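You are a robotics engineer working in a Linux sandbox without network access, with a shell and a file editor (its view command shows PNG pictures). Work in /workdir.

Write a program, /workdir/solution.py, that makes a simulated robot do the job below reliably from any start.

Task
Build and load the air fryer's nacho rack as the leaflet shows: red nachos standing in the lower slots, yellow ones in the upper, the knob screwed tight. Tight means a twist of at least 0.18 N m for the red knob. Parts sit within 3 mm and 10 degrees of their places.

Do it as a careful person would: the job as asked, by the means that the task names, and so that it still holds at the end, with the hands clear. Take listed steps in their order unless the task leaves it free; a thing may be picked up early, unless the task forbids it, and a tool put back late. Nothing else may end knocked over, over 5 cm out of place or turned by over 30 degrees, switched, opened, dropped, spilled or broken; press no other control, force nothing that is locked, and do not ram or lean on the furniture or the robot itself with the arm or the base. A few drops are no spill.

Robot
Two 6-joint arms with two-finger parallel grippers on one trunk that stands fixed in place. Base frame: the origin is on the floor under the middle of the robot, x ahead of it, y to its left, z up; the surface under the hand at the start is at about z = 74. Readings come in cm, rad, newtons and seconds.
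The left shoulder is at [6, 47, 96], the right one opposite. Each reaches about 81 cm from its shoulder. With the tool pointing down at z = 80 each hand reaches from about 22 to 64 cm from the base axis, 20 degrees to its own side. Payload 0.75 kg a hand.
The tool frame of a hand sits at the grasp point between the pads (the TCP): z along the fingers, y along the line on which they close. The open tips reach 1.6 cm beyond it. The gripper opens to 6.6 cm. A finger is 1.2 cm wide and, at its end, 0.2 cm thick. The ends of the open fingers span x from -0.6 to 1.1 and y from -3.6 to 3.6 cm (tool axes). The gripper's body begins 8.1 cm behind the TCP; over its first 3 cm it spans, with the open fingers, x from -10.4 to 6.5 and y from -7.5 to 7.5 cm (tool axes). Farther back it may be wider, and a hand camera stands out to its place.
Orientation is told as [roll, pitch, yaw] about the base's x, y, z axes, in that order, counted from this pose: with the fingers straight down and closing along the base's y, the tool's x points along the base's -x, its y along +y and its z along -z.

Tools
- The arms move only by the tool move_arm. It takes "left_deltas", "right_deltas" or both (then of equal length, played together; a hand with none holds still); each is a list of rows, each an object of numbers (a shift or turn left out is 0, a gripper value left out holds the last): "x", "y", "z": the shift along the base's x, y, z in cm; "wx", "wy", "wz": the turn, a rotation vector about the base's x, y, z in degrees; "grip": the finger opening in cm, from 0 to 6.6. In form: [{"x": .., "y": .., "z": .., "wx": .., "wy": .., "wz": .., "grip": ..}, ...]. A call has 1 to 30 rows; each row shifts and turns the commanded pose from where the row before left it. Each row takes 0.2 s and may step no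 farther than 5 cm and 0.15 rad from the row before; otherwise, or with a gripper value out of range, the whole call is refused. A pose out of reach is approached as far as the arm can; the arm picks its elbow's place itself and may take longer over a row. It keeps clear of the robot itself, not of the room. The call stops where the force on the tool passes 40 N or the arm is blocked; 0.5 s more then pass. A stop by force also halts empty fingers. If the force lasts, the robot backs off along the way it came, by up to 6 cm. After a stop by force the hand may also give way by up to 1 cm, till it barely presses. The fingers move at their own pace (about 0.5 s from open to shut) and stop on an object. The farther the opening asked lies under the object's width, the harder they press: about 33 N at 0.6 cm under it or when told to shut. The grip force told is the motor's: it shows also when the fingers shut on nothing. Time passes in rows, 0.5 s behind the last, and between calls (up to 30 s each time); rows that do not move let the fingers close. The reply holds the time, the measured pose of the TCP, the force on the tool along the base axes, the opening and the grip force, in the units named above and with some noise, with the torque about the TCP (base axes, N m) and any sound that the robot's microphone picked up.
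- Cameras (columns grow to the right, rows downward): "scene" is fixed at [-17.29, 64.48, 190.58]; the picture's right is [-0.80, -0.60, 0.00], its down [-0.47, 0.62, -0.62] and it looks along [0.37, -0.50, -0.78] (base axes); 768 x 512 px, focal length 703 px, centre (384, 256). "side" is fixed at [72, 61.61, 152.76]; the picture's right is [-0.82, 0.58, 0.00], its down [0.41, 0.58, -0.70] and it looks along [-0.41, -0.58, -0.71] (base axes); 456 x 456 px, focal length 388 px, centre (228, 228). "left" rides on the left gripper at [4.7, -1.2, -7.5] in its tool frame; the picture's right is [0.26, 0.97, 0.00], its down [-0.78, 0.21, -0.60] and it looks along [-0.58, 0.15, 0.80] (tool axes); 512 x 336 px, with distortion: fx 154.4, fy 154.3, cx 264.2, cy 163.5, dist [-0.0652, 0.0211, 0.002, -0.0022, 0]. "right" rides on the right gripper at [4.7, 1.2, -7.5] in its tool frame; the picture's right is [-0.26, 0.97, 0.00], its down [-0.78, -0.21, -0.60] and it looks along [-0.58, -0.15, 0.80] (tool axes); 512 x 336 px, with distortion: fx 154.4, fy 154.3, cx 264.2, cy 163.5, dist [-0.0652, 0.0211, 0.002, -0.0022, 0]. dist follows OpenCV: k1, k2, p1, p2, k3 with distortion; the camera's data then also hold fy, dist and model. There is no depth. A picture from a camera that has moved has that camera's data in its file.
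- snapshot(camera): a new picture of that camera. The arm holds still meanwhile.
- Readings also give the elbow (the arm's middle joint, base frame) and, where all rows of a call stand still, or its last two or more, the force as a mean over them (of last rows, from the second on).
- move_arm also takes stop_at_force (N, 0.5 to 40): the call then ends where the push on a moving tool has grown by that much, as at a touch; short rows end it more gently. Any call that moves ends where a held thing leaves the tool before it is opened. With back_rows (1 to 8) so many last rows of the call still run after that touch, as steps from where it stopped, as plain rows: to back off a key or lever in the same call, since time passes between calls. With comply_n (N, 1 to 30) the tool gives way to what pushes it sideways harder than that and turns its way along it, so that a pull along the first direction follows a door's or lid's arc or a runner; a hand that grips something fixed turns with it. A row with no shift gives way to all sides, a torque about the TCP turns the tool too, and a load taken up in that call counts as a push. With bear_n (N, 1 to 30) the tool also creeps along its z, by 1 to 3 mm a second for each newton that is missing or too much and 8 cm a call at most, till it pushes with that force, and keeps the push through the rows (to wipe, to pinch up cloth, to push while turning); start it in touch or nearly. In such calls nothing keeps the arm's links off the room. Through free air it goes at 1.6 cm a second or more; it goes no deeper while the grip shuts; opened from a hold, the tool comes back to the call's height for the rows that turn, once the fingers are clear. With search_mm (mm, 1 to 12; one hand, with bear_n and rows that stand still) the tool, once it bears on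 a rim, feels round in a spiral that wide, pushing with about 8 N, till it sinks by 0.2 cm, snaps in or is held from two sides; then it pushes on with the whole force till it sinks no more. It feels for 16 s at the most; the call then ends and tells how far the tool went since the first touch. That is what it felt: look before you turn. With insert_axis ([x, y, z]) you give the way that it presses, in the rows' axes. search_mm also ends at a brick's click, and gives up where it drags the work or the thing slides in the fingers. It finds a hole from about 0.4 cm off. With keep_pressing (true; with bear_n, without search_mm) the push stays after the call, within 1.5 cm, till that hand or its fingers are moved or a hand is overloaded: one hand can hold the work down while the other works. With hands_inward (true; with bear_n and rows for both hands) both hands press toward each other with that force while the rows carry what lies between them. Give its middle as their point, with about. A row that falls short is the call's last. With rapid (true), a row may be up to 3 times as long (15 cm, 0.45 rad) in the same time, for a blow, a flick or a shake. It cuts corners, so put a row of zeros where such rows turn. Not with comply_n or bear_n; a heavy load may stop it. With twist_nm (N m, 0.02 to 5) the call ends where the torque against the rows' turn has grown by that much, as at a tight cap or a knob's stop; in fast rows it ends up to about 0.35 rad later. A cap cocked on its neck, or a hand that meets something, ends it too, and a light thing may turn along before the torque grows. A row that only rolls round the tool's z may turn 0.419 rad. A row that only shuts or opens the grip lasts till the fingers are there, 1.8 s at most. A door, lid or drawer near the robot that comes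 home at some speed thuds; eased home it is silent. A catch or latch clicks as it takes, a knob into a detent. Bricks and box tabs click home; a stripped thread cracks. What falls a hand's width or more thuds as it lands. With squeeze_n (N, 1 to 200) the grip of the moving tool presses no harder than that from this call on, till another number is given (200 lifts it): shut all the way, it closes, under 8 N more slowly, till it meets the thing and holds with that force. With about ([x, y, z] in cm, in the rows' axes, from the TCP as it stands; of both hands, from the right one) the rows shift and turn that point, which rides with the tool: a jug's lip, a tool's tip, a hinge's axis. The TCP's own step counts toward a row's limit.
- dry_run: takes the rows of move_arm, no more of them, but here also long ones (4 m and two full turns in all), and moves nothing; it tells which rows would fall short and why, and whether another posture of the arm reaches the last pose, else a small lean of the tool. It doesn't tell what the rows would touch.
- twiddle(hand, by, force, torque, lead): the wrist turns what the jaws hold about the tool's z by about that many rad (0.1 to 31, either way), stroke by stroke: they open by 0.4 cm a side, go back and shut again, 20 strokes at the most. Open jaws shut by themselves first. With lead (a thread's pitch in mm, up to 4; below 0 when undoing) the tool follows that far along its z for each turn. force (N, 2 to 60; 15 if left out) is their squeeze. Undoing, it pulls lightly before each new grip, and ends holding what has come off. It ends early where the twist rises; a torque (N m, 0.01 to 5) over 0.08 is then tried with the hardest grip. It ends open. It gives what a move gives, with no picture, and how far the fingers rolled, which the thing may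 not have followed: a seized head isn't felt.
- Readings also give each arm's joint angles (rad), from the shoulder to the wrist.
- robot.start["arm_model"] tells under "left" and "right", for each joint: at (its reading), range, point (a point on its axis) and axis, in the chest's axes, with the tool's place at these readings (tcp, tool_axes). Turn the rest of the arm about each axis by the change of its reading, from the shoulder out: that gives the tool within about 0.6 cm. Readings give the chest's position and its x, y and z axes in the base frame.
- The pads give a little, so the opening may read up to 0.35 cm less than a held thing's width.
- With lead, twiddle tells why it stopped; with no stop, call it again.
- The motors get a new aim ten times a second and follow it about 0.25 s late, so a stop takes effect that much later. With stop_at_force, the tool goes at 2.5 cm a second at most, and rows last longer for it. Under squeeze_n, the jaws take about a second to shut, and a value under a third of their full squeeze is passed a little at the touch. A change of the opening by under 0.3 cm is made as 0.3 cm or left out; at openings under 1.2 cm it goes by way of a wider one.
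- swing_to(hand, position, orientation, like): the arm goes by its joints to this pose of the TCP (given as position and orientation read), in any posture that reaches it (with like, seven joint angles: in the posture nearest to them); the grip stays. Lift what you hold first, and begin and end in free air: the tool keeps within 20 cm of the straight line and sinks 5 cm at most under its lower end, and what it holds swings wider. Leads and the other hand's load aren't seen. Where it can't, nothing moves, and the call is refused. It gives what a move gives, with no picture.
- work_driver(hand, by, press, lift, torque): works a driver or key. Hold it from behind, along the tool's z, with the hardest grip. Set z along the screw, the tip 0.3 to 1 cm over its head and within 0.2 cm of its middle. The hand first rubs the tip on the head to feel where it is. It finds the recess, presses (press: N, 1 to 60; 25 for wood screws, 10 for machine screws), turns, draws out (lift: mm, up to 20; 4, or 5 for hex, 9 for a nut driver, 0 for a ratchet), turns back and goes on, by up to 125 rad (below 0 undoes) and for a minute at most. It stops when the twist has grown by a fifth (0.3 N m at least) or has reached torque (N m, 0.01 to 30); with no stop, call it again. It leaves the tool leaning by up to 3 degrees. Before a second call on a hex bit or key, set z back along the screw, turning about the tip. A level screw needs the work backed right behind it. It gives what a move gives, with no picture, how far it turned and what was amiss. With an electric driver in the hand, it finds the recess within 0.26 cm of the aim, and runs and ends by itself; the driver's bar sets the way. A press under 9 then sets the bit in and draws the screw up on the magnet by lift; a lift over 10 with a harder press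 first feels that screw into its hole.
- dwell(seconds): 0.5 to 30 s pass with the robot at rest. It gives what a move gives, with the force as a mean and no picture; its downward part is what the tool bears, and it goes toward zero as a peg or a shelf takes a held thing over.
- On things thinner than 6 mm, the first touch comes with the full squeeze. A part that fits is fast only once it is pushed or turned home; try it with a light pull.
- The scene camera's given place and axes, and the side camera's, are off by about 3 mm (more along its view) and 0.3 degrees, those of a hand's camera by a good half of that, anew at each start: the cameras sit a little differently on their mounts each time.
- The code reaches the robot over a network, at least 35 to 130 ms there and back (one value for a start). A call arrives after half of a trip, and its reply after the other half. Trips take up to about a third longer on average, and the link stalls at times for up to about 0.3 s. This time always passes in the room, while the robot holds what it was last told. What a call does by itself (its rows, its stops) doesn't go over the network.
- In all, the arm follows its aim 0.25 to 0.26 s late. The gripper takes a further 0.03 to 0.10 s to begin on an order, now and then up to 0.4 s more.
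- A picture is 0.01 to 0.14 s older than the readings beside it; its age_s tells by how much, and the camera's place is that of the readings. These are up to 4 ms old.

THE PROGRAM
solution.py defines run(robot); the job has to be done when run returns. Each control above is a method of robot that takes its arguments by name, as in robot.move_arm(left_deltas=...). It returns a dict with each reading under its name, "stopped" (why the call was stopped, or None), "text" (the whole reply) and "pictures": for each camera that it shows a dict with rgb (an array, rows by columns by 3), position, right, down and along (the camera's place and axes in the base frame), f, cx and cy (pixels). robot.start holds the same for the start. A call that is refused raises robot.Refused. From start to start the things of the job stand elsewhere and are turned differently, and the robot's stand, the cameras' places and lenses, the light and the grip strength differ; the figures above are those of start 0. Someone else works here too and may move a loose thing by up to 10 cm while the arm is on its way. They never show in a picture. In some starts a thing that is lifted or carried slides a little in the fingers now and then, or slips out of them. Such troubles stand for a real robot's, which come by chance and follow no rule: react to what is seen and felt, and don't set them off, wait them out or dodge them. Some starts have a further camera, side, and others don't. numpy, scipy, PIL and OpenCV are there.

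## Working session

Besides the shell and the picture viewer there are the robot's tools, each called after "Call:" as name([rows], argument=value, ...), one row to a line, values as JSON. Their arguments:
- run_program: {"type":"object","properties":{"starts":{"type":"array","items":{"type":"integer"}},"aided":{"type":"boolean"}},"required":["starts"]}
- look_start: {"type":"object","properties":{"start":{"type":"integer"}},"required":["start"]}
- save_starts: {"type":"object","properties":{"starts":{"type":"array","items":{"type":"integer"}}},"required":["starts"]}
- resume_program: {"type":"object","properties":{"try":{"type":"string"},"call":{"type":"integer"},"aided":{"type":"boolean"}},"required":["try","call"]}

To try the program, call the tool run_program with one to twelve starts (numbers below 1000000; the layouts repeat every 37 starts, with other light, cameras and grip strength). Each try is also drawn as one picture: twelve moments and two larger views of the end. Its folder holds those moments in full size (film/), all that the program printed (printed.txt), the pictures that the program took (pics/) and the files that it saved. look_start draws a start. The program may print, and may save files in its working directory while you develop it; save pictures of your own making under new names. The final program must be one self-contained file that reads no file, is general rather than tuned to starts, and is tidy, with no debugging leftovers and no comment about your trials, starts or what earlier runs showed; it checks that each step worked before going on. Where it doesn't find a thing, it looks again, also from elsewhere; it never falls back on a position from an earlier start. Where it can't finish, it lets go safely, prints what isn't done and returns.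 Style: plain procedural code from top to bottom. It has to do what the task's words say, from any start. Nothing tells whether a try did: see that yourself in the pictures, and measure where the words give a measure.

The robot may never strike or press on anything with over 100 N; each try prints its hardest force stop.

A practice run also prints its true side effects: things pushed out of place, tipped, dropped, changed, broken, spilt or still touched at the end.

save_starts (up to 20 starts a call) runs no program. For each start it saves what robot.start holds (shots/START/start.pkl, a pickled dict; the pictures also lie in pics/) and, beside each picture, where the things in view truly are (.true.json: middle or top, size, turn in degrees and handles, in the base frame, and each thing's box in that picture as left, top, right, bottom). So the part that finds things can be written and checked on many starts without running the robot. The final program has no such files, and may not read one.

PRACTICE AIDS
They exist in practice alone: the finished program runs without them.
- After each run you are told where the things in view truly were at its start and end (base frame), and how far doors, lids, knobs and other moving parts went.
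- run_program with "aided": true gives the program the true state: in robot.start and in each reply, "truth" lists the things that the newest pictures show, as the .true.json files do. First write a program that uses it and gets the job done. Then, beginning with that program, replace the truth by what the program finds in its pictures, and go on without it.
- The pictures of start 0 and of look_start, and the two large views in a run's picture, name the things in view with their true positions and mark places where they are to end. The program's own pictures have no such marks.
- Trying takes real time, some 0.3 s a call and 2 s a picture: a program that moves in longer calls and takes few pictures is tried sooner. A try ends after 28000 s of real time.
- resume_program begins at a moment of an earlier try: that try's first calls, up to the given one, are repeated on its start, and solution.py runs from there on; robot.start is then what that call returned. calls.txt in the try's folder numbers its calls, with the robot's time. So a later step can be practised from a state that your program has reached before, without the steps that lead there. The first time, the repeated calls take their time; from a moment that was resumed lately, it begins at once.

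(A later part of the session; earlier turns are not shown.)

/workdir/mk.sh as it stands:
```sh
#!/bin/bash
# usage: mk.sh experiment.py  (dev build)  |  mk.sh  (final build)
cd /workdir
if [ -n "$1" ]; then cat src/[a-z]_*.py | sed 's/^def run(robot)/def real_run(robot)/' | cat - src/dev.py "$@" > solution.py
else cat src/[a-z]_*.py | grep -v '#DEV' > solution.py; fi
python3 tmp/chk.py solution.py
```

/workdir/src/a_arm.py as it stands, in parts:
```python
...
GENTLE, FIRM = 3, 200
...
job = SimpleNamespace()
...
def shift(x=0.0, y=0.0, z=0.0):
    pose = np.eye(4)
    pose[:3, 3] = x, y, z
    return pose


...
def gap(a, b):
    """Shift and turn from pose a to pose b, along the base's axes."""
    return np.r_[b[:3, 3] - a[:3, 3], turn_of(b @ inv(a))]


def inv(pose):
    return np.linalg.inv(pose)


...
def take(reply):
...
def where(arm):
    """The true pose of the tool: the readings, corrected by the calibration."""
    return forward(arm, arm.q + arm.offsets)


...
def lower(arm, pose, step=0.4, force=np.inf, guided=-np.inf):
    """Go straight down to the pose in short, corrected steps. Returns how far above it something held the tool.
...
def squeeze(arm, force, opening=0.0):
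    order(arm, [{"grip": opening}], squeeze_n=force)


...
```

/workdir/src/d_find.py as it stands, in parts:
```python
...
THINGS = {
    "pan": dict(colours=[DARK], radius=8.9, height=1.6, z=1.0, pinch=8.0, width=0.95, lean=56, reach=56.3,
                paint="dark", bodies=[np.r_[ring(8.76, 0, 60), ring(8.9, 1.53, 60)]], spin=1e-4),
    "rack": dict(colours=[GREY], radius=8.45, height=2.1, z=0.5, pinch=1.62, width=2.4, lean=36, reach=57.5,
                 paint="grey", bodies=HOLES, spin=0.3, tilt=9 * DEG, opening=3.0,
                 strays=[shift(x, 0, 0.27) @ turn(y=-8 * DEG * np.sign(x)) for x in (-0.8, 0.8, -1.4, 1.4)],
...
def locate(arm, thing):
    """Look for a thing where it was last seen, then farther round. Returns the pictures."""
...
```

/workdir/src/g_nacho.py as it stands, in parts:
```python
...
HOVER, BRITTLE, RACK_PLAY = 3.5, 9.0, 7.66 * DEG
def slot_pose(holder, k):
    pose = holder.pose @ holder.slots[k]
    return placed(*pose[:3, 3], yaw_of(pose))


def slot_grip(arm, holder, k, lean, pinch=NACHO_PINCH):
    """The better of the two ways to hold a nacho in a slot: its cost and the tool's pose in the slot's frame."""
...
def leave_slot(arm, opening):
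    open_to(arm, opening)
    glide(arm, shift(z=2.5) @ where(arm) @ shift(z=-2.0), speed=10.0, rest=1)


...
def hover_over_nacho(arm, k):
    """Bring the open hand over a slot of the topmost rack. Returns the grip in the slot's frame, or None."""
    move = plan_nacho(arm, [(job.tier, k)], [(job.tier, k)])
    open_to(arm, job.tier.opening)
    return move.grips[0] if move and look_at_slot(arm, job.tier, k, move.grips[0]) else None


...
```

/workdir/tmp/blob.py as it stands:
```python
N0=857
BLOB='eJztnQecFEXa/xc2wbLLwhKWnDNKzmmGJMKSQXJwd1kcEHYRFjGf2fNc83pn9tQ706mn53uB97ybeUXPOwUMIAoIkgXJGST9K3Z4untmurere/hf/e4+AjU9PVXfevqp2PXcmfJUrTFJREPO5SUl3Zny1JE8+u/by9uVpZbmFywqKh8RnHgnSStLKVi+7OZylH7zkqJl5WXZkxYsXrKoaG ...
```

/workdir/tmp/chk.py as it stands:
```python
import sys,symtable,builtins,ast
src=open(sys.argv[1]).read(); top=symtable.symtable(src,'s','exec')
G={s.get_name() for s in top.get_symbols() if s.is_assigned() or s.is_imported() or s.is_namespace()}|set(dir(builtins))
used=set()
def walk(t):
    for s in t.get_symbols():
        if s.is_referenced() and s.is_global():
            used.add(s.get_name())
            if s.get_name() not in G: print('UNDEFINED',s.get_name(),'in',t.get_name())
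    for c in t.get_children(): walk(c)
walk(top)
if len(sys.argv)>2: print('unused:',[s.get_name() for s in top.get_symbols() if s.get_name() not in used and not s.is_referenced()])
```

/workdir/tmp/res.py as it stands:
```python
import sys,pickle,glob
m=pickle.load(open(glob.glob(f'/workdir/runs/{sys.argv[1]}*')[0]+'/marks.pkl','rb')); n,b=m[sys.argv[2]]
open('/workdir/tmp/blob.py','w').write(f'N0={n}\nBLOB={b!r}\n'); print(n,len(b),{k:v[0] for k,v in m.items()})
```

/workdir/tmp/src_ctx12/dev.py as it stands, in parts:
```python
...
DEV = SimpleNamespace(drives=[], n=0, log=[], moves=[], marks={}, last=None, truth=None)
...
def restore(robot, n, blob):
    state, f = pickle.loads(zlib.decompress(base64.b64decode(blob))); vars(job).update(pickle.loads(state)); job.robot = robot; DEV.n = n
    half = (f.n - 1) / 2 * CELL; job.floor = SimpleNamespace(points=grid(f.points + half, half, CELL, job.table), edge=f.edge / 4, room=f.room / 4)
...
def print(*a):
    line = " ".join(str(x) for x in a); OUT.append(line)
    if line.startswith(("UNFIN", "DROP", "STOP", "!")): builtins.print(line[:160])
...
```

```bash
cd /workdir && python3 tmp/res.py 054_start112 7 && cat > tmp/e110.py <<'E'
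def state():
    T = DEV.moves[-1][3]['T']
    return {i: (np.array(t[1]), t[2], t[3]) for i, t in enumerate(T)}, [t[0] for t in T]
def experiment(robot):
    restore(robot, N0, BLOB); take(robot.start)
    for a in job.arms: vars(a.stand).update(THINGS['stand'])
    arm = [a for a in job.arms if a.side == job.main.side][0]; tier = job.tier
    locate(arm, tier)
    ks = sorted(range(8), key=lambda k: slot_grip(arm, tier, k, 0)[0])[:3]
    for up, target in ((1.2, 0.2), (1.2, 0.1), (0.3, 0.2), (1.2, 0.0), (0.3, 0.0)):
        for k, off in zip(ks * 2, (0.25, -0.25, 0.25, -0.25, 0.25, -0.25)):
            grip = hover_over_nacho(arm, k); slot = slot_pose(tier, k)
            g = slot @ shift(0, off, up) @ grip
            lower(arm, g, 0.5, BRITTLE); a, na = state(); p0 = where(arm); f0 = arm.force
            squeeze(arm, GENTLE, target); b, nb = state(); ff = DEV.last[arm.side + '_finger_force']
            ch = [(na[i][0], (b[i][0] - a[i][0]).round(1).tolist(), b[i][1] - a[i][1], b[i][2] - a[i][2]) for i in a if na == nb and (abs(b[i][0] - a[i][0]).max() > 0.15 or abs(b[i][2] - a[i][2]) > 3) and na[i][0] != 'y']
            print('! up', up, 'to', target, 'lat %.2f' % (inv(slot) @ p0)[1, 3], 'moved %.2f' % (gap(p0, where(arm))[:3] @ slot[:3, 1]), 'open', arm.opening, 'ff', ff, 'dF %.1f' % ((arm.force - f0) @ slot[:3, 1]), 'pan', (b[0][0] - a[0][0]).round(1), b[0][1] - a[0][1], len(ch), 't %.1f' % (DEV.moves[-1][3]['clock'] - DEV.moves[-2][3]['clock']))
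            squeeze(arm, GENTLE, 0.9); leave_slot(arm, tier.opening)
E
./mk.sh tmp/blob.py tmp/e110.py
```

```text
1136 25044 {'survey': 49, '1': 99, '2': 155, '3': 198, '4': 676, '5': 716, '6': 893, '7': 1136, '8': 1136}
```

```bash
cd /workdir; ls; cat mk.sh; cat tmp/e110.py; wc -l src/*.py
```

```text
dev_base.py
mk.sh
pics
runs
shots
solution.py
src
start0
tmp
#!/bin/bash
# usage: mk.sh experiment.py  (dev build)  |  mk.sh  (final build)
cd /workdir
if [ -n "$1" ]; then cat src/[a-z]_*.py | sed 's/^def run(robot)/def real_run(robot)/' | cat - src/dev.py "$@" > solution.py
else cat src/[a-z]_*.py | grep -v '#DEV' > solution.py; fi
python3 tmp/chk.py solution.py
def state():
    T = DEV.moves[-1][3]['T']
    return {i: (np.array(t[1]), t[2], t[3]) for i, t in enumerate(T)}, [t[0] for t in T]
def experiment(robot):
    restore(robot, N0, BLOB); take(robot.start)
    for a in job.arms: vars(a.stand).update(THINGS['stand'])
    arm = [a for a in job.arms if a.side == job.main.side][0]; tier = job.tier
    locate(arm, tier)
    ks = sorted(range(8), key=lambda k: slot_grip(arm, tier, k, 0)[0])[:3]
    for up, target in ((1.2, 0.2), (1.2, 0.1), (0.3, 0.2), (1.2, 0.0), (0.3, 0.0)):
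        for k, off in zip(ks * 2, (0.25, -0.25, 0.25, -0.25, 0.25, -0.25)):
            grip = hover_over_nacho(arm, k); slot = slot_pose(tier, k)
            g = slot @ shift(0, off, up) @ grip
            lower(arm, g, 0.5, BRITTLE); a, na = state(); p0 = where(arm); f0 = arm.force
            squeeze(arm, GENTLE, target); b, nb = state(); ff = DEV.last[arm.side + '_finger_force']
            ch = [(na[i][0], (b[i][0] - a[i][0]).round(1).tolist(), b[i][1] - a[i][1], b[i][2] - a[i][2]) for i in a if na == nb and (abs(b[i][0] - a[i][0]).max() > 0.15 or abs(b[i][2] - a[i][2]) > 3) and na[i][0] != 'y']
            print('! up', up, 'to', target, 'lat %.2f' % (inv(slot) @ p0)[1, 3], 'moved %.2f' % (gap(p0, where(arm))[:3] @ slot[:3, 1]), 'open', arm.opening, 'ff', ff, 'dF %.1f' % ((arm.force - f0) @ slot[:3, 1]), 'pan', (b[0][0] - a[0][0]).round(1), b[0][1] - a[0][1], len(ch), 't %.1f' % (DEV.moves[-1][3]['clock'] - DEV.moves[-2][3]['clock']))
            squeeze(arm, GENTLE, 0.9); leave_slot(arm, tier.opening)
  319 src/a_arm.py
  256 src/b_see.py
   38 src/c_cal.py
  343 src/d_find.py
   73 src/dev.py
  344 src/e_hand.py
  232 src/f_stack.py
  365 src/g_nacho.py
   53 src/h_run.py
 2023 total
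```

```bash
cd /workdir; cat src/g_nacho.py
```

```text
# ---------------------------------------------------------------- the nachos

NACHO_PINCH, NACHO_WIDTH = 2.7, 0.3
HOVER, BRITTLE, RACK_PLAY = 3.5, 9.0, 7.66 * DEG


def slot_pose(holder, k):
    pose = holder.pose @ holder.slots[k]
    return placed(*pose[:3, 3], yaw_of(pose))


def slot_grip(arm, holder, k, lean, pinch=NACHO_PINCH):
    """The better of the two ways to hold a nacho in a slot: its cost and the tool's pose in the slot's frame."""
    best = np.inf, None
    for flip in (0, np.pi):
        grip = pinch_at((0, 0, pinch), flip, lean)
        grasp = slot_pose(holder, k) @ grip
        if comfortable(arm, grasp, 57.6) and comfortable(arm, shift(z=HOVER) @ grasp):
            cost = awkwardness(arm, grasp, holder.opening, [job.pan, arm.stand]) + holder.trouble[k]
            if cost < best[0]:
                best = cost, grip
    return best


def plan_nacho(arm, sources, targets):
    """The cheapest move from one of some slots to one of others, each given as holder and number, or None."""
    best = 60.0, None
    for lean in np.arange(0, 35, 2) * DEG:
        if lean / DEG > best[0] or not sources or not targets:
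            break
        ends = [min(((*slot_grip(arm, *slot, lean), slot) for slot in slots), key=lambda end: end[0])
                for slots in (sources, targets)]
        cost = ends[0][0] + ends[1][0] + lean / DEG
        if cost < best[0]:
            best = cost, SimpleNamespace(arm=arm, lean=lean, source=ends[0][2], target=ends[1][2], cost=cost,
                                         grips=(ends[0][1], ends[1][1]))
    return best[1]


def see_nacho(views, colour, pose, holder=None, others=(), spread=(0.4, 0.08, 0.03, 0.04, 0.02, 0.02)):
    """How a nacho stands off the given pose, or None. In a holder it may be tipped or astray; the others hide it."""
    paint = hiding(PAINTS[colour], [apply(other, NACHO) for other in others])
    starts = [(1.0, pose)]
    if holder:
        starts = [(weight, pose @ stray @ turn(x=side * holder.tilt)) for side in (0, -1, 1)
                  for weight, strays in ((1.0, [shift()]), (0.85, holder.strays)) for stray in strays]
    _, seen, share, count = max(((weight, *fit(views, paint, [NACHO], start, spread, (5, 3, 2, 1.5)))
                                 for weight, start in starts), key=lambda found: found[0] * found[3])
    if VERBOSE: print('  nacho', six(inv(pose) @ seen), round(share, 2), count) #DEV
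    return inv(pose) @ seen if share > 0.22 and count > 8 else None


def look_at_slot(arm, holder, k, grip):
    """Hover over a slot and look at it. grip is the tool's pose down there, in the slot's frame."""
    for just_found in (False, True):
        hover = shift(z=HOVER) @ slot_pose(holder, k) @ grip
        if not reaches(arm, hover, REACH + 0.8):
            return None
        travel(arm, hover, rest=1)
        view = look(arm)
        if see_again(holder, view) or just_found:
            return view
        locate(arm, holder)


def grip_in_slot(arm, grasp, width, force=FIRM):
    """Go down from the hover, gently since nachos break, and grip one or a slot's walls. Returns whether it holds."""
    opening = arm.opening
    if lower(arm, grasp, 0.5, BRITTLE) < 0.3 and shut_on(arm, width, force):
        if VERBOSE: print('  took', arm.opening, err(arm, grasp)) #DEV
        return True
    print('MISSED', DEV.n, width, arm.opening, err(arm, grasp)) #DEV
    leave_slot(arm, opening)
    return False


def leave_slot(arm, opening):
    open_to(arm, opening)
    glide(arm, shift(z=2.5) @ where(arm) @ shift(z=-2.0), speed=10.0, rest=1)


def take_nacho(arm, holder, k, grip):
    """Take the nacho out of a slot. Returns its pose in the hand, or None."""
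    open_to(arm, holder.opening)
    view = look_at_slot(arm, holder, k, grip)
    if view is None:
        return None
    pose = slot_pose(holder, k)
    seen = see_nacho([view], holder.load[k], pose, holder, (), (0.4, 0.15, 0.03, 0.04, 0.02, 0.02))
    if seen is not None:
        pose = pose @ shift(*seen[:2, 3])
    elif not holder.trouble[k]:
        return None
    if not grip_in_slot(arm, pose @ grip, NACHO_WIDTH):
        return None
    held = inv(where(arm)) @ pose
    glide(arm, shift(z=2.5) @ where(arm), speed=8.0)
    return shift(y=-apply(held, (0, 0, NACHO_PINCH))[1]) @ held


def feel_slide(arm, slot, held):
    """Touch the held nacho down across a slot's walls, since it may have slid. Returns its pose in the hand."""
    across = slot @ turn(z=30 * DEG * np.sign(inverse(arm, slot @ inv(held))[5])) @ inv(held)
    glide(arm, shift(z=HOVER) @ across, speed=8.0, rest=1)
    slide = max(lower(arm, across, 0.4, BRITTLE) - WALL_HEIGHT, 0.0)
    print('SLIDE', DEV.n, round(slide, 2)) #DEV
    held = inv(where(arm)) @ shift(z=-slide) @ where(arm) @ held
    glide(arm, shift(z=2.0) @ where(arm), speed=6.0)
    return held


def set_nacho(arm, holder, k, grip, held, colour):
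    """Stand the held nacho in a slot and let go. Returns whether it went in."""
    flip = turn(z=np.pi * round(yaw_of(grip @ held) / np.pi))
    for attempt in range(6):
        view = look_at_slot(arm, holder, k, flip @ inv(held))
        if view is None:
            return False
        seen = see_nacho([view], colour, view.tool @ held, None, (), (0.3, 0.15, 0.1, 0.002, 0.02, 0.002))
        aside = shift(y=(0.0 if seen is None else seen[1, 3]) + (0, 0, 0.12, -0.12, 0.2, -0.2)[attempt])
        seated = slot_pose(holder, k) @ flip @ inv(held @ aside)
        left = lower(arm, seated, 0.5, BRITTLE)
        if VERBOSE: print('  set', err(arm, seated)) #DEV
        if left < 0.8 and apart(where(arm)[:3, 3], seated[:3, 3]) < 0.5:
            if left > 0.45: print('SLID', DEV.n, round(left, 2)) #DEV
            leave_slot(arm, holder.opening)
            return True
        print('NOT IN', DEV.n, round(left, 2)) #DEV
        glide(arm, shift(z=2.5) @ where(arm), speed=6.0)
        held = feel_slide(arm, slot_pose(holder, k) @ flip, held)
    return False


def move_nacho(move):
    """Carry a nacho from slot to slot; if it does not go in, put it back. Returns whether it has arrived."""
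    arm, (source, i), (target, j) = move.arm, move.source, move.target
    colour = source.load[i]
    print('nacho', DEV.n, arm.side, colour, source.name, i, '->', j, 'lean', round(move.lean / DEG), 'cost', round(move.cost, 1)) #DEV
    try:
        held = take_nacho(arm, source, i, move.grips[0])
        if held is None:
            source.trouble[i] += 6
            return False
        source.load[i] = None
        if set_nacho(arm, target, j, move.grips[1], held, colour):
            target.load[j] = colour
            return True
        target.trouble[j] += 6
        need(set_nacho(arm, source, i, move.grips[0], held, colour), "a nacho went into no slot")
        source.load[i] = colour
    except Dropped:
        source.load[i] = None
        look(arm); mark('drop%d' % DEV.n) #DEV
    return False


def hover_over_nacho(arm, k):
    """Bring the open hand over a slot of the topmost rack. Returns the grip in the slot's frame, or None."""
    move = plan_nacho(arm, [(job.tier, k)], [(job.tier, k)])
    open_to(arm, job.tier.opening)
    return move.grips[0] if move and look_at_slot(arm, job.tier, k, move.grips[0]) else None


def centre_nacho(arm, k, along):
    """Slide a nacho, which stands so far from its slot's middle, back to the middle."""
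    grip = hover_over_nacho(arm, k)
    slot = slot_pose(job.tier, k)
    if grip is not None and grip_in_slot(arm, slot @ shift(along, 0, 0.3) @ grip, NACHO_WIDTH, GENTLE):
        goal = shift(*-along * slot[:3, 0]) @ where(arm)
        for _ in range(4):
            if VERBOSE: print('  adjust', DEV.n, gap(where(arm), goal)[:3] @ slot[:3, :3], arm.force) #DEV
            if abs(gap(where(arm), goal)[:3] @ slot[:3, 0]) > 0.07:
                drive(arm, [without_reversing(arm, goal)], rest=2)
        arm.holding = 0.0
        squeeze(arm, GENTLE, 0.9)
        leave_slot(arm, job.tier.opening)


def right_nacho(arm, k):
    """Stand a tipped nacho upright: the fingers close in on its tip without gripping it."""
    grip = hover_over_nacho(arm, k)
    if grip is not None:
        if lower(arm, slot_pose(job.tier, k) @ shift(z=1.1) @ grip, 0.5, BRITTLE) < 0.3:
            squeeze(arm, GENTLE, 0.7)
        leave_slot(arm, job.tier.opening)


def inspect_tier(arm):
    """See which nachos stand in the topmost rack. Returns how each stands off its place, None where it is not seen."""
    tier, views = job.tier, []
    open_to(arm, WIDE)
    for aside in (-65, 0, 65, -35, 35, -80, 80):
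        if len(views) == 0 or abs(aside) not in (0, 65):
            locate(arm, tier)
        middle = apply(tier.pose, (0, 0, 2.2))
        travel(arm, vantage(arm, middle, 19, bearing(arm.shoulder, middle) + aside * DEG, 30 * DEG), rest=1)
        view = look(arm)
        if see_again(tier, view):
            view.pose = inv(tier.pose) @ view.pose
            views.append(view)
        if len(views) == 3:
            break
    need(views, "the nachos in the rack could not be seen")
    tier.load = [nacho_colour(views, slot, tier.tilt) for slot in tier.slots]
    stances = []
    for slot, colour in zip(tier.slots, tier.load):
        others = [other for other, there in zip(tier.slots, tier.load) if there and other is not slot]
        stances.append(see_nacho(views, colour, slot, tier, others) if colour else None)
    print('inspect', DEV.n, len(views), [None if s is None else (round(float(s[0, 3]), 2), round(turn_of(s)[0] / DEG)) for s in stances], true_radii(), [t['yaw'] for t in truth('pan') + truth('rack')]) #DEV
    return stances


def turn_tier(arm, angle):
    """Turn the topmost rack on the post: the fingers shut gently on a slot's walls, where these should be.

    Returns how far it has turned, or None if the walls were not gripped.
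    """
    tier, before = job.tier, yaw_of(job.tier.pose)
    k = np.argmin([slot_grip(arm, tier, k, 0)[0] + 0.2 * apart(arm.shoulder, slot_pose(tier, k)[:3, 3])
                   for k in range(8)])
    grip = slot_grip(arm, tier, k, 0)[1]
    open_to(arm, tier.opening)
    gripped = grip is not None and look_at_slot(arm, tier, k, shift(x=1.1) @ grip) is not None
    if gripped:
        slot = tier.pose @ turn(z=angle) @ tier.slots[k]
        walls = placed(*apply(slot, (1.1, 0, 1.3 - NACHO_PINCH)), yaw_of(slot))
        gripped = grip_in_slot(arm, walls @ grip, WALL_WIDTH, GENTLE)
    if gripped:
        leave_slot(arm, tier.opening)
    else:
        tier.trouble[k] += 1
        bring_pan(arm)
    locate(arm, tier)
    print('turn', DEV.n, gripped, round(angle / DEG, 1), round(wrap(yaw_of(tier.pose) - before) / DEG, 1), [t['yaw'] for t in truth('pan') + truth('rack')]) #DEV
    return wrap(yaw_of(tier.pose) - before) if gripped else None


def centre_tier(arm):
    """Turn the topmost rack square with the pan. It has some play on the post, whose end tells where square is."""
    tier = job.tier
    locate(arm, tier)
    bring_pan(arm)
    for _ in range(12):
        if tier.square is None or apart(tier.square[:3, 3], tier.pose[:3, 3]) > 0.8:
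            turned = turn_tier(arm, 5 * DEG)
            if turned is not None and turned < 2 * DEG:
                tier.square = tier.pose @ turn(z=-RACK_PLAY)
            continue
        askew = wrap(yaw_of(tier.square) - yaw_of(tier.pose), 45 * DEG)
        if abs(askew) < 1.2 * DEG:
            return
        turn_tier(arm, np.clip(askew, -5 * DEG, 5 * DEG))


def read_stand(arm):
    """See which nachos are in the arm's stand."""
    stand, views = arm.stand, []
    open_to(arm, WIDE)
    locate(arm, stand)
    for along in (-6, 5):
        across = yaw_of(stand.pose) - side_of(arm) * 75 * DEG
        travel(arm, vantage(arm, apply(stand.pose, (along, 0, 2)), 17, across), rest=1)
        views.append(look(arm))
        see_again(stand, views[-1])
    stand.load = [nacho_colour(views, slot_pose(stand, k), stand.tilt) for k in range(8)]
    print('stand', arm.side, six(stand.pose), stand.load) #DEV


def slide_stand(arm, distance):
    """Slide the arm's stand along its length, by the nacho in its nearest slot or by that slot's walls.

    On the way back that end is raised a little, since it may hang over the table's edge and catch there.
    """
    stand = arm.stand
    pinch, width = (NACHO_PINCH - 0.4, NACHO_WIDTH) if stand.load[0] else (0.85, WALL_WIDTH)
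    grip = min((slot_grip(arm, stand, 0, lean * DEG, pinch) for lean in (0, 10, 20)), key=lambda grip: grip[0])[1]
    need(grip is not None, "the nacho stand is out of reach")
    open_to(arm, stand.opening)
    if look_at_slot(arm, stand, 0, grip) and grip_in_slot(arm, slot_pose(stand, 0) @ grip, width):
        start, raised = where(arm), shift(z=0.8 * (distance > 0))
        end = shift(*distance * stand.pose[:3, 0]) @ start
        with suppress(Dropped):
            glide(arm, raised @ start, raised @ end, speed=4.0, rest=1)
            if VERBOSE: print('  stand slid', err(arm, end)) #DEV
            lower(arm, shift(z=start[2, 3] - where(arm)[2, 3]) @ where(arm))
        stand.pose = shift(*where(arm)[:2, 3] - start[:2, 3]) @ stand.pose
        leave_slot(arm, stand.opening)
    locate(arm, stand)


def draw_stand(arm):
    """Draw the stand nearer, if the arm does not reach all of its nachos."""
    read_stand(arm)
    if arm.stand.home is None:
        arm.stand.home = arm.stand.pose
    for _ in range(3):
        ahead, aside = apply(inv(arm.stand.pose), arm.shoulder)[:2] - arm.stand.slots[7][:2, 3]
        excess = -ahead - np.sqrt(57.0 ** 2 - max(abs(aside) - 3, 8) ** 2)
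        print('excess', excess) #DEV
        if excess < 0:
            return
        slide_stand(arm, -excess - 0.6)


def return_stand(arm):
    """Push the stand back to where it was."""
    for _ in range(6):
        distance = (inv(arm.stand.pose) @ arm.stand.home)[0, 3]
        print('stand off by', distance) #DEV
        if distance < 1.5:
            return
        slide_stand(arm, distance)
    raise Unfinished("the %s stand does not slide back" % arm.side)


def next_move(main, colour):
    """The next move that brings a nacho of that colour into an empty slot of the topmost rack, or None.

    The other arm goes first, since it reaches only the slots on its side. Where those that it reaches well are
    too few, the main arm moves nachos on from them.
    """
    other, tier = next(arm for arm in job.arms if arm is not main), job.tier
    empty, full = ([(tier, k) for k in range(8) if bool(tier.load[k]) == filled] for filled in (False, True))
    stock = {arm.side: [(arm.stand, k) for k in range(8) if arm.stand.load[k] == colour] for arm in job.arms}
    direct, blocked = (plan_nacho(other, stock[other.side], slots) for slots in (empty, full))
    if blocked and (direct is None or direct.cost > blocked.cost + 12):
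        direct = plan_nacho(main, [blocked.target], empty) or direct
    return direct or plan_nacho(main, stock[main.side], empty)


def fill_tier(main, colour):
    """Stand a nacho of that colour in each slot of the topmost rack, upright and in the slot's middle."""
    tier = job.tier
    for rounds_left in range(13, -1, -1):
        for _ in range(24):
            move = next_move(main, colour)
            if move is None:
                break
            if not move_nacho(move):
                read_stand(move.arm)
                inspect_tier(main)
                bring_pan(main)
        if not job.knob.foot:
            centre_tier(main)
        stances = inspect_tier(main)
        if tier.load != [colour] * 8:
            for arm in job.arms:
                draw_stand(arm)
            bring_pan(main)
            continue
        alongs = [0.0 if stance is None else stance[0, 3] for stance in stances]
        shifted = [k for k in range(8) if abs(alongs[k]) > (0.15 if rounds_left > 7 else 0.23)]
        tipped = [k for k in range(8) if stances[k] is None or abs(turn_of(stances[k])[0]) > 4.5 * DEG]
        print('fix', shifted, tipped) #DEV
        if not shifted and all(stances[k] is not None and rounds_left < 2 for k in tipped):
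            print("The %s nachos stand within %.1f mm of their slots' middles; %d of them lean."
                  % (colour, 10 * max(map(abs, alongs)), len(tipped)))
            return
        for k in shifted:
            centre_nacho(main, k, alongs[k])
        for k in [] if shifted else tipped:
            right_nacho(main, k)
    raise Unfinished("the %s nachos are not all in place" % colour)
```

Call:
resume_program(try="054_start112", call=1136, aided=true)

```text
start 112: the program ran to its end; ended at 2060 s after 391 calls; force stops 0; side effects: none; picture: runs/055_start112/film.png
truly, at the start (base frame, cm): black drip pan middle [47.0, -3.0, 79.1], turned -90.0 degrees; round slotted rack middle [38.2, 16.6, 75.0], turned -78.0 degrees; round slotted rack middle [37.5, -22.7, 75.0], turned -80.0 degrees; black riser middle [57.1, 20.0, 75.8], turned 27.0 degrees; red chilli nacho middle [39.1, 38.4, 77.5], turned -105.0 degrees; red chilli nacho middle [45.1, 36.7, 77.5], turned -105.0 degrees; red chilli nacho middle [48.1, 35.9, 77.5], turned -105.0 degrees; red chilli nacho middle [57.1, 33.4, 77.5], turned -105.0 degrees; red chilli nacho middle [36.4, -40.8, 77.5], turned -82.0 degrees; red chilli nacho middle [45.6, -39.5, 77.5], turned -82.0 degrees; red chilli nacho middle [48.7, -39.0, 77.5], turned -82.0 degrees; red chilli nacho middle [54.8, -38.1, 77.5], turned -82.0 degrees; yellow corn nacho middle [42.1, 37.6, 77.5], turned -105.0 degrees; yellow corn nacho middle [51.1, 35.1, 77.5], turned -105.0 degrees; yellow corn nacho middle [54.1, 34.3, 77.5], turned -105.0 degrees; yellow corn nacho middle [60.0, 32.6, 77.5], turned -105.0 degrees
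truly, at the end (base frame, cm): black drip pan middle [34.3, -2.8, 79.1], turned -88.0 degrees; round slotted rack middle [34.2, -2.8, 81.8], turned -89.0 degrees; round slotted rack middle [34.2, -2.8, 76.1], turned -89.0 degrees; black riser middle [34.3, -2.8, 79.0], turned -2.0 degrees; red chilli nacho middle [37.7, 0.9, 77.7], turned -134.0 degrees; red chilli nacho middle [28.8, -2.9, 77.7], turned 1.0 degrees; red chilli nacho middle [34.1, 2.3, 77.7], turned -88.0 degrees; red chilli nacho middle [30.5, 0.8, 77.7], turned 137.0 degrees; red chilli nacho middle [30.8, -6.6, 77.7], turned -134.0 degrees; red chilli nacho middle [34.4, -7.9, 77.7], turned -89.0 degrees; red chilli nacho middle [38.3, -6.3, 77.7], turned -44.0 degrees; red chilli nacho middle [39.5, -2.7, 77.7], turned -178.0 degrees; yellow corn nacho middle [37.7, 0.8, 83.4], turned -134.0 degrees; yellow corn nacho middle [30.5, 0.8, 83.4], turned 136.0 degrees; yellow corn nacho middle [34.1, 2.3, 83.4], turned 92.0 degrees; yellow corn nacho middle [29.1, -2.9, 83.4], turned -180.0 degrees
omma
! up 1.2 to 0.2 lat -0.19 moved 0.06 open 0.23 ff 2.5 dF -3.2 pan [0. 0. 0.] 0.0 0 t 3.3
! up 1.2 to 0.2 lat 0.28 moved -0.12 open 0.23 ff 1.4 dF -4.6 pan [0. 0. 0.] 0.0 0 t 2.7
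! up 1.2 to 0.2 lat -0.30 moved -0.02 open 0.28 ff 1.4 dF -8.0 pan [0. 0. 0.] 0.0 0 t 3.3
! up 1.2 to 0.1 lat 0.32 moved -0.05 open 0.18 ff 8.8 dF -2.0 pan [0. 0. 0.] 0.0 0 t 2.3
! up 1.2 to 0.1 lat -0.22 moved 0.15 open 0.23 ff 3.9 dF 3.4 pan [0. 0. 0.] 0.0 0 t 2.9
! up 1.2 to 0.1 lat 0.23 moved -0.14 open 0.25 ff 2.3 dF 0.9 pan [0. 0. 0.] 0.0 0 t 2.3
! up 1.2 to 0.1 lat -0.21 moved 0.10 open 0.23 ff 3.4 dF 2.1 pan [0. 0. 0.] 0.0 0 t 2.2
! up 1.2 to 0.1 lat 0.20 moved -0.07 open 0.23 ff 3.7 dF -2.5 pan [0. 0. 0.] 0.0 0 t 2.9
! up 1.2 to 0.1 lat -0.30 moved 0.03 open 0.18 ff 8.7 dF -8.6 pan [0. 0. 0.] 0.0 0 t 2.4
! up 0.3 to 0.2 lat 0.29 moved -0.05 open 0.23 ff 1.3 dF -2.6 pan [0. 0. 0.] 0.0 0 t 3.0
! up 0.3 to 0.2 lat -0.37 moved 0.21 open 0.23 ff 6.1 dF 6.0 pan [0. 0. 0.] 0.0 0 t 2.7
STOPPED 1323 stopped in row 1 (right hand): the held thing left the tool; the comma
! up 0.3 to 0.2 lat 0.24 moved -0.07 open 0.14 ff 21.9 dF 14.7 pan [0. 0. 0.] 1.0 1 t 3.0
! up 0.3 to 0.2 lat -0.27 moved 0.27 open 0.14 ff 21.6 dF 1.8 pan [0.  0.1 0. ] 0.0 0 t 2.9
! up 0.3 to 0.2 lat 0.19 moved 0.03 open 0.23 ff 1.3 dF 2.4 pan [ 0.  -0.1  0. ] 0.0 0 t 2.7
! up 0.3 to 0.2 lat -0.34 moved 0.07 open 0.23 ff 1.4 dF 11.0 pan [0. 0. 0.] 0.0 0 t 2.7
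! up 1.2 to 0.0 lat 0.33 moved -0.12 open 0.16 ff 13.5 dF -2.2 pan [0. 0. 0.] 0.0 0 t 2.4
! up 1.2 to 0.0 lat -0.27 moved 0.23 open 0.16 ff 10.3 dF 2.2 pan [0. 0. 0.] 0.0 0 t 2.4
! up 1.2 to 0.0 lat 0.18 moved -0.05 open 0.21 ff 4.0 dF 8.6 pan [0. 0. 0.] 0.0 0 t 2.9
! up 1.2 to 0.0 lat -0.29 moved 0.20 open 0.16 ff 12.0 dF 4.2 pan [0. 0. 0.] 0.0 0 t 2.4
! up 1.2 to 0.0 lat 0.22 moved -0.01 open 0.18 ff 9.6 dF -5.0 pan [0. 0. 0.] 0.0 0 t 2.3
! up 1.2 to 0.0 lat -0.30 moved 0.09 open 0.21 ff 3.5 dF -6.6 pan [0. 0. 0.] 0.0 0 t 2.8
! up 0.3 to 0.0 lat 0.23 moved -0.09 open 0.16 ff 11.6 dF -0.3 pan [0. 0. 0.] 0.0 0 t 2.4
! up 0.3 to 0.0 lat -0.25 moved 0.08 open 0.18 ff 9.9 dF 2.8 pan [0. 0. 0.] -1.0 1 t 2.3
! up 0.3 to 0.0 lat 0.18 moved -0.14 open 0.16 ff 7.5 dF -7.4 pan [0. 0. 0.] 0.0 0 t 2.4
! up 0.3 to 0.0 lat -0.17 moved 0.06 open 0.28 ff 2.1 dF 2.8 pan [0. 0. 0.] 0.0 0 t 2.3
! up 0.3 to 0.0 lat 0.34 moved -0.12 open 0.23 ff 3.7 dF -3.2 pan [0.2 0.  0. ] 2.0 7 t 2.9
! up 0.3 to 0.0 lat -0.23 moved 0.12 open 0.21 ff 3.8 dF -1.9 pan [0. 0. 0.] 0.0 0 t 2.7
```

```bash
cd /workdir; cat src/a_arm.py src/h_run.py
```

```text
"""Build and load the air fryer's nacho rack: pan, lower rack, riser, red nachos, upper rack, knob, yellow nachos.

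Each hand first learns its true pose from pictures of a rack. Things are then found by fitting their outlines to the
pictures of the hand cameras; they are looked at again before each grip, and each step is checked before the next.
"""
from contextlib import suppress
from itertools import product
from types import SimpleNamespace

import cv2
import numpy as np
from scipy.ndimage import gaussian_filter, map_coordinates
from scipy.optimize import least_squares
from scipy.spatial.transform import Rotation

# Lengths are in cm, angles in rad, poses are 4 x 4 matrices in the base frame.
DEG = np.pi / 180
UPPER_ARM, FOREARM, HAND = 30.585, 30.0, 19.98
REACH = 58.0
WIDE = 6.6
GENTLE, FIRM = 3, 200
DOWN = np.diag([-1.0, 1.0, -1.0, 1.0])

job = SimpleNamespace()


class Unfinished(Exception):
    """The job cannot go on."""


class Dropped(Unfinished):
    """A held thing has left the fingers."""


def need(condition, message):
    if not condition:
        raise Unfinished(message)


# ---------------------------------------------------------------- geometry

def shift(x=0.0, y=0.0, z=0.0):
    pose = np.eye(4)
    pose[:3, 3] = x, y, z
    return pose


def turn(x=0.0, y=0.0, z=0.0):
    pose = np.eye(4)
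    pose[:3, :3] = cv2.Rodrigues(np.array([x, y, z], float))[0]
    return pose


def placed(x, y, z, yaw=0.0):
    return shift(x, y, z) @ turn(z=yaw)


def nudge(six):
    return shift(*six[:3]) @ turn(*six[3:])


def turn_of(pose):
    return Rotation.from_matrix(pose[:3, :3]).as_rotvec()


def gap(a, b):
    """Shift and turn from pose a to pose b, along the base's axes."""
    return np.r_[b[:3, 3] - a[:3, 3], turn_of(b @ inv(a))]


def inv(pose):
    return np.linalg.inv(pose)


def apply(pose, points):
    return np.asarray(points, float) @ pose[:3, :3].T + pose[:3, 3]


def yaw_of(pose):
    return np.arctan2(-pose[0, 1], pose[1, 1])


def wrap(angle, period=2 * np.pi):
    return (angle + period / 2) % period - period / 2


def apart(a, b):
    return np.hypot(a[0] - b[0], a[1] - b[1])


def bearing(a, b):
    return np.arctan2(b[1] - a[1], b[0] - a[0])


def heading(angle):
    return np.array([np.cos(angle), np.sin(angle), 0.0])


def tool_at(point, yaw, lean=0.0):
    """Fingers down at the point, the camera looking along yaw, the tips leaning that way."""
    return placed(*point, yaw) @ turn(y=-lean) @ DOWN


# ---------------------------------------------------------------- the arms

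def forward(arm, q):
    return (shift(*arm.shoulder) @ turn(z=q[0]) @ turn(y=q[1]) @ shift(z=UPPER_ARM) @ turn(y=q[2])
            @ shift(z=FOREARM) @ turn(z=q[3]) @ turn(y=q[4]) @ turn(z=q[5]) @ shift(z=HAND))


def wrist(arm, pose):
    return pose[:3, 3] - HAND * pose[:3, 2] - arm.shoulder


def inverse(arm, pose):
    w = wrist(arm, pose)
    waist = np.arctan2(w[1], w[0])
    elbow = np.arccos(np.clip((w @ w - UPPER_ARM ** 2 - FOREARM ** 2) / (2 * UPPER_ARM * FOREARM), -1, 0.96))
    lift = np.arctan2(np.hypot(w[0], w[1]), w[2]) - np.arctan2(FOREARM * np.sin(elbow),
                                                              UPPER_ARM + FOREARM * np.cos(elbow))
    m = (turn(z=waist) @ turn(y=lift + elbow)).T[:3, :3] @ pose[:3, :3]
    return np.array([waist, lift, elbow, np.arctan2(m[1, 2], m[0, 2]), np.arccos(m[2, 2]),
                     np.arctan2(m[2, 1], -m[2, 0])])


def reaches(arm, pose, reach=REACH):
    return np.linalg.norm(wrist(arm, pose)) <= reach


def read_pose(arm, reply):
    pose = shift(*reply[arm.side + "_position"])
    pose[:3, :3] = Rotation.from_euler("xyz", reply[arm.side + "_orientation"]).as_matrix()
    return pose @ DOWN


def take(reply):
    for arm in job.arms:
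        arm.q = inverse(arm, read_pose(arm, reply))
        arm.opening = reply[arm.side + "_opening"]
        arm.force = np.array(reply[arm.side + "_contact_force"], float)
        arm.twist = -np.dot(reply[arm.side + "_wrist_torque"], where(arm)[:3, 2])
    return reply


def where(arm):
    """The true pose of the tool: the readings, corrected by the calibration."""
    return forward(arm, arm.q + arm.offsets)


def aim(arm, q, play):
    """The command that holds the joints at q; each joint trails it by its band of friction."""
    stretch = UPPER_ARM * np.sin(q[1]) + FOREARM * np.sin(q[1] + q[2])
    band = np.array([2.3, 4.5 + 0.31 * stretch, 6.0, 3.2, 3.6, 2.2])
    sag = np.array([0, -0.31 * stretch, 0, 0, 0, 0])
    return forward(arm, q + (play * band + sag) / 1000)


def order(arm, rows, **options):
    """Play rows with one arm. Returns why it stopped, if it did; its command is then where it stands."""
    reply = take(job.robot.move_arm(**{arm.side + "_deltas": rows}, **options))
    if reply["stopped"]:
        print('STOPPED', DEV.n, reply['stopped'][:70]) #DEV
        arm.play, arm.command = np.zeros(6), turn(*turn_of(read_pose(arm, reply)))
    return reply["stopped"]


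def send(arm, steps, **options):
    """Shift and turn the commanded pose, one step in each row. Returns why the arm stopped, if it did."""
    for first in range(0, len(steps), 30):
        rows = []
        for step in steps[first:first + 30]:
            rows.append(dict(zip(("x", "y", "z", "wx", "wy", "wz"), np.r_[step[:3], step[3:] / DEG].tolist())))
            arm.command = turn(*step[3:]) @ arm.command
        stopped = order(arm, rows, **options)
        if arm.holding and (arm.opening < 0.2 * arm.holding or "left the tool" in (stopped or "")):
            print('DROPPED', DEV.n, arm.holding, where(arm)[:3, 3]) #DEV
            arm.holding = 0.0
            raise Dropped("a part slipped out of the fingers")
        if stopped:
            return stopped
    return None


def drive(arm, poses, rest=0, **options):
    """Lead the tool through true poses, one for each row. Returns why it stopped, if it did."""
    q, play, rows = arm.q, arm.play, []
    for pose in poses:
        goal = inverse(arm, pose) - arm.offsets
        after = np.clip(play + (goal - q) / 0.0008, -1, 1)
        if goal[4] < 0.25 or abs(goal[3]) > 1.9 or abs(goal[5]) > 3.0 or goal[2] < 0.33: print('POSTURE', DEV.n, goal / DEG) #DEV
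        step = gap(aim(arm, q, play), aim(arm, goal, after))
        parts = int(max(np.linalg.norm(step[:3]) / 4.9, np.linalg.norm(step[3:]) / 0.145)) + 1
        rows += [step / parts] * parts
        q, play = goal, after
    rows += [np.zeros(6)] * rest
    before = arm.q, arm.play #DEV
    arm.play = play
    stopped = send(arm, rows, **options)
    if not stopped: DEV.drives.append((DEV.n, arm.side, *before, q, play, arm.q, len(poses), rest)) #DEV
    return stopped


def roll(arm, angle, count, rest=0, **options):
    """Turn the hand about its own axis in so many rows, with all other joints at rest."""
    return send(arm, [np.r_[0, 0, 0, arm.command[:3, 2] * angle / count]] * count + [np.zeros(6)] * rest, **options)


def bear(arm, level):
    """Press down from the shoulder alone. At level 1 the arm is about to sink; each level more adds some 4 N."""
    before, arm.play = arm.play, np.r_[arm.play[0], level, arm.play[2:]]
    send(arm, [gap(aim(arm, arm.q, before), aim(arm, arm.q, arm.play))])


def line(arm, start, end, speed):
    """Poses along a straight line, easing in and out; the wrist neither flips nor rolls through its stop."""
    ends = []
    for pose in (start, end):
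        facing = bearing(arm.shoulder, pose[:3, 3])
        yaw = facing + wrap(yaw_of(pose) - facing)
        ends.append(np.r_[pose[:3, 3], yaw, turn_of(turn(z=-yaw) @ pose @ DOWN)])
    change = ends[1] - ends[0]
    length = max(np.linalg.norm(change[:3]), 22 * np.linalg.norm(change[3:]))
    count = int(length / (0.2 * speed) * 1.3) + 1
    t = np.arange(1, count + 1) / count
    poses = []
    for v in ends[0] + np.outer(t - 0.1 * np.sin(2 * np.pi * t), change):
        for share in np.linspace(1, 0, 21):
            pose = placed(*v[:4]) @ turn(*share * v[4:]) @ DOWN
            q = inverse(arm, pose)
            if q[4] > 0.28 and abs(q[3]) < 1.95:
                break
        poses.append(pose)
    return poses


def glide(arm, *stops, speed=16.0, **options):
    poses = [where(arm)]
    for stop in stops:
        poses += line(arm, poses[-1], stop, speed)
    return drive(arm, poses[1:], **options)


def without_reversing(arm, pose):
    """The pose nearest to the given one that needs no raising of the shoulder, whose friction would spoil the aim."""
    goal, shoulder = inverse(arm, pose), arm.q[1] + arm.offsets[1]
    if goal[1] >= shoulder:
        return pose
    others = least_squares(lambda x: gap(pose, forward(arm, np.insert(x, 1, shoulder))) * (1, 1, 1, 6, 6, 6),
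                           np.delete(goal, 1)).x
    return forward(arm, np.insert(others, 1, shoulder))


def lower(arm, pose, step=0.4, force=np.inf, guided=-np.inf):
    """Go straight down to the pose in short, corrected steps. Returns how far above it something held the tool.

    The tool counts as held once its steps fall short by 0.6 cm in all, or at once if it also feels that force.
    On the last stretch, of length guided, a held part is led by what it goes onto and is not steered any more.
    """
    held, left, spare = 0.0, where(arm)[2, 3] - pose[2, 3], 2
    for _ in range(50):
        if left < guided:
            pose = shift(z=-left) @ where(arm)
        aside = apart(where(arm)[:3, 3], pose[:3, 3])
        spare -= left < 0.08
        if held > 0.6 or (held > 0 and arm.force[2] > force) or (left < 0.08 and (aside < 0.1 or spare < 0)):
            break
        ask = min(step if aside < 0.08 + 0.1 * left else 0.2, left)
        if drive(arm, [without_reversing(arm, shift(z=left - max(ask, 0)) @ pose)]):
            break
        gone = left - (where(arm)[2, 3] - pose[2, 3])
        left -= gone
        held = held + ask - gone if gone < 0.4 * ask else 0.0
        if VERBOSE: print('  lower', DEV.n, round(ask, 2), err(arm, pose), arm.force, arm.opening) #DEV
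    return where(arm)[2, 3] - pose[2, 3]


def ease(arm):
    """Take back the part of the command that only presses on what lies under the tool."""
    for _ in range(3):
        if arm.force[2] > 8:
            send(arm, [np.r_[0, 0, (arm.force[2] - 5) / 10, 0, 0, 0]])


def wiggle(arm, radius, twist):
    """Stir the fingers' ends round from the wrist, turning them to and fro, so that a held part finds its way in."""
    start, t = where(arm), np.arange(1, 25) / 24
    size = np.sin(np.pi * t) * radius / HAND
    return drive(arm, [shift(*start[:3, 3]) @ turn(z=twist * np.sin(2 * np.pi * u)) @ shift(*-start[:3, 3]) @ start
                       @ shift(z=-HAND) @ turn(a * np.cos(8 * np.pi * u), a * np.sin(8 * np.pi * u)) @ shift(z=HAND)
                       for u, a in zip(t, size)])


def open_to(arm, opening):
    arm.holding = 0.0
    if abs(arm.opening - opening) > 0.15:
        order(arm, [{"grip": float(opening)}])


def squeeze(arm, force, opening=0.0):
    order(arm, [{"grip": opening}], squeeze_n=force)


def shut_on(arm, width, force=FIRM):
    """Shut the fingers, slowly at first so that nothing is jolted. Returns whether they hold a thing of that width."""
    for level in sorted({GENTLE, force}):
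        squeeze(arm, level)
    arm.holding = width if max(width - 0.45, 0.05) < arm.opening < width + 0.3 else 0.0
    return arm.holding > 0


def new_arm(side, start):
    shoulder = np.add(start["chest position"], start["arm_model"][side]["point"][1])
    arm = SimpleNamespace(side=side, shoulder=shoulder, offsets=np.zeros(6), play=np.zeros(6), holding=0.0,
                          command=DOWN, tint=table_tint(start["pictures"][side]))
    arm.mount = inv(read_pose(arm, start)) @ camera_pose(start["pictures"][side])
    arm.lens = arm.mount
    return arm


# ---------------------------------------------------------------- the job

def withdraw():
    """Let go of whatever is still held, and take both hands away."""
    for arm in job.arms:
        if arm.holding:
            arm.holding = 0.0
            lower(arm, shift(z=job.table + 1.7 - where(arm)[2, 3]) @ where(arm), 0.6, BRITTLE)
            let_go(arm, arm.opening)
        park(arm)


def run(robot):
    to_do = ["pan", "lower rack", "riser", "red nachos", "upper rack", "knob", "yellow nachos", "stands back in place"]

    def done():
        print("done:", to_do.pop(0))
        mark(str(8 - len(to_do))) #DEV

    begin(robot)
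    try:
        survey()
        main = nearer_arm(job.knob.pose)
        other = next(arm for arm in job.arms if arm is not main)
        job.main = main; mark('survey') #DEV
        bring_pan(main)
        done()
        put_on_post(main, main.rack)
        bring_pan(main)
        done()
        put_on_post(nearer_arm(job.riser.pose), job.riser)
        done()
        for arm in job.arms:
            draw_stand(arm)
        centre_tier(main)
        fill_tier(main, "red")
        done()
        if apart(other.shoulder, job.pan.pose[:3, 3]) > 68.4:
            bring_pan(other, 65.0)
        put_on_post(other, other.rack)
        centre_tier(main)
        done()
        screw_knob(main)
        done()
        fill_tier(main, "yellow")
        done()
        for arm in job.arms:
            return_stand(arm)
        done()
    except (Unfinished, robot.Refused) as trouble:
        print("UNFINISHED", trouble, DEV.n) #DEV
        print("Not done: %s; %s." % (", ".join(to_do), trouble))
    withdraw()
```

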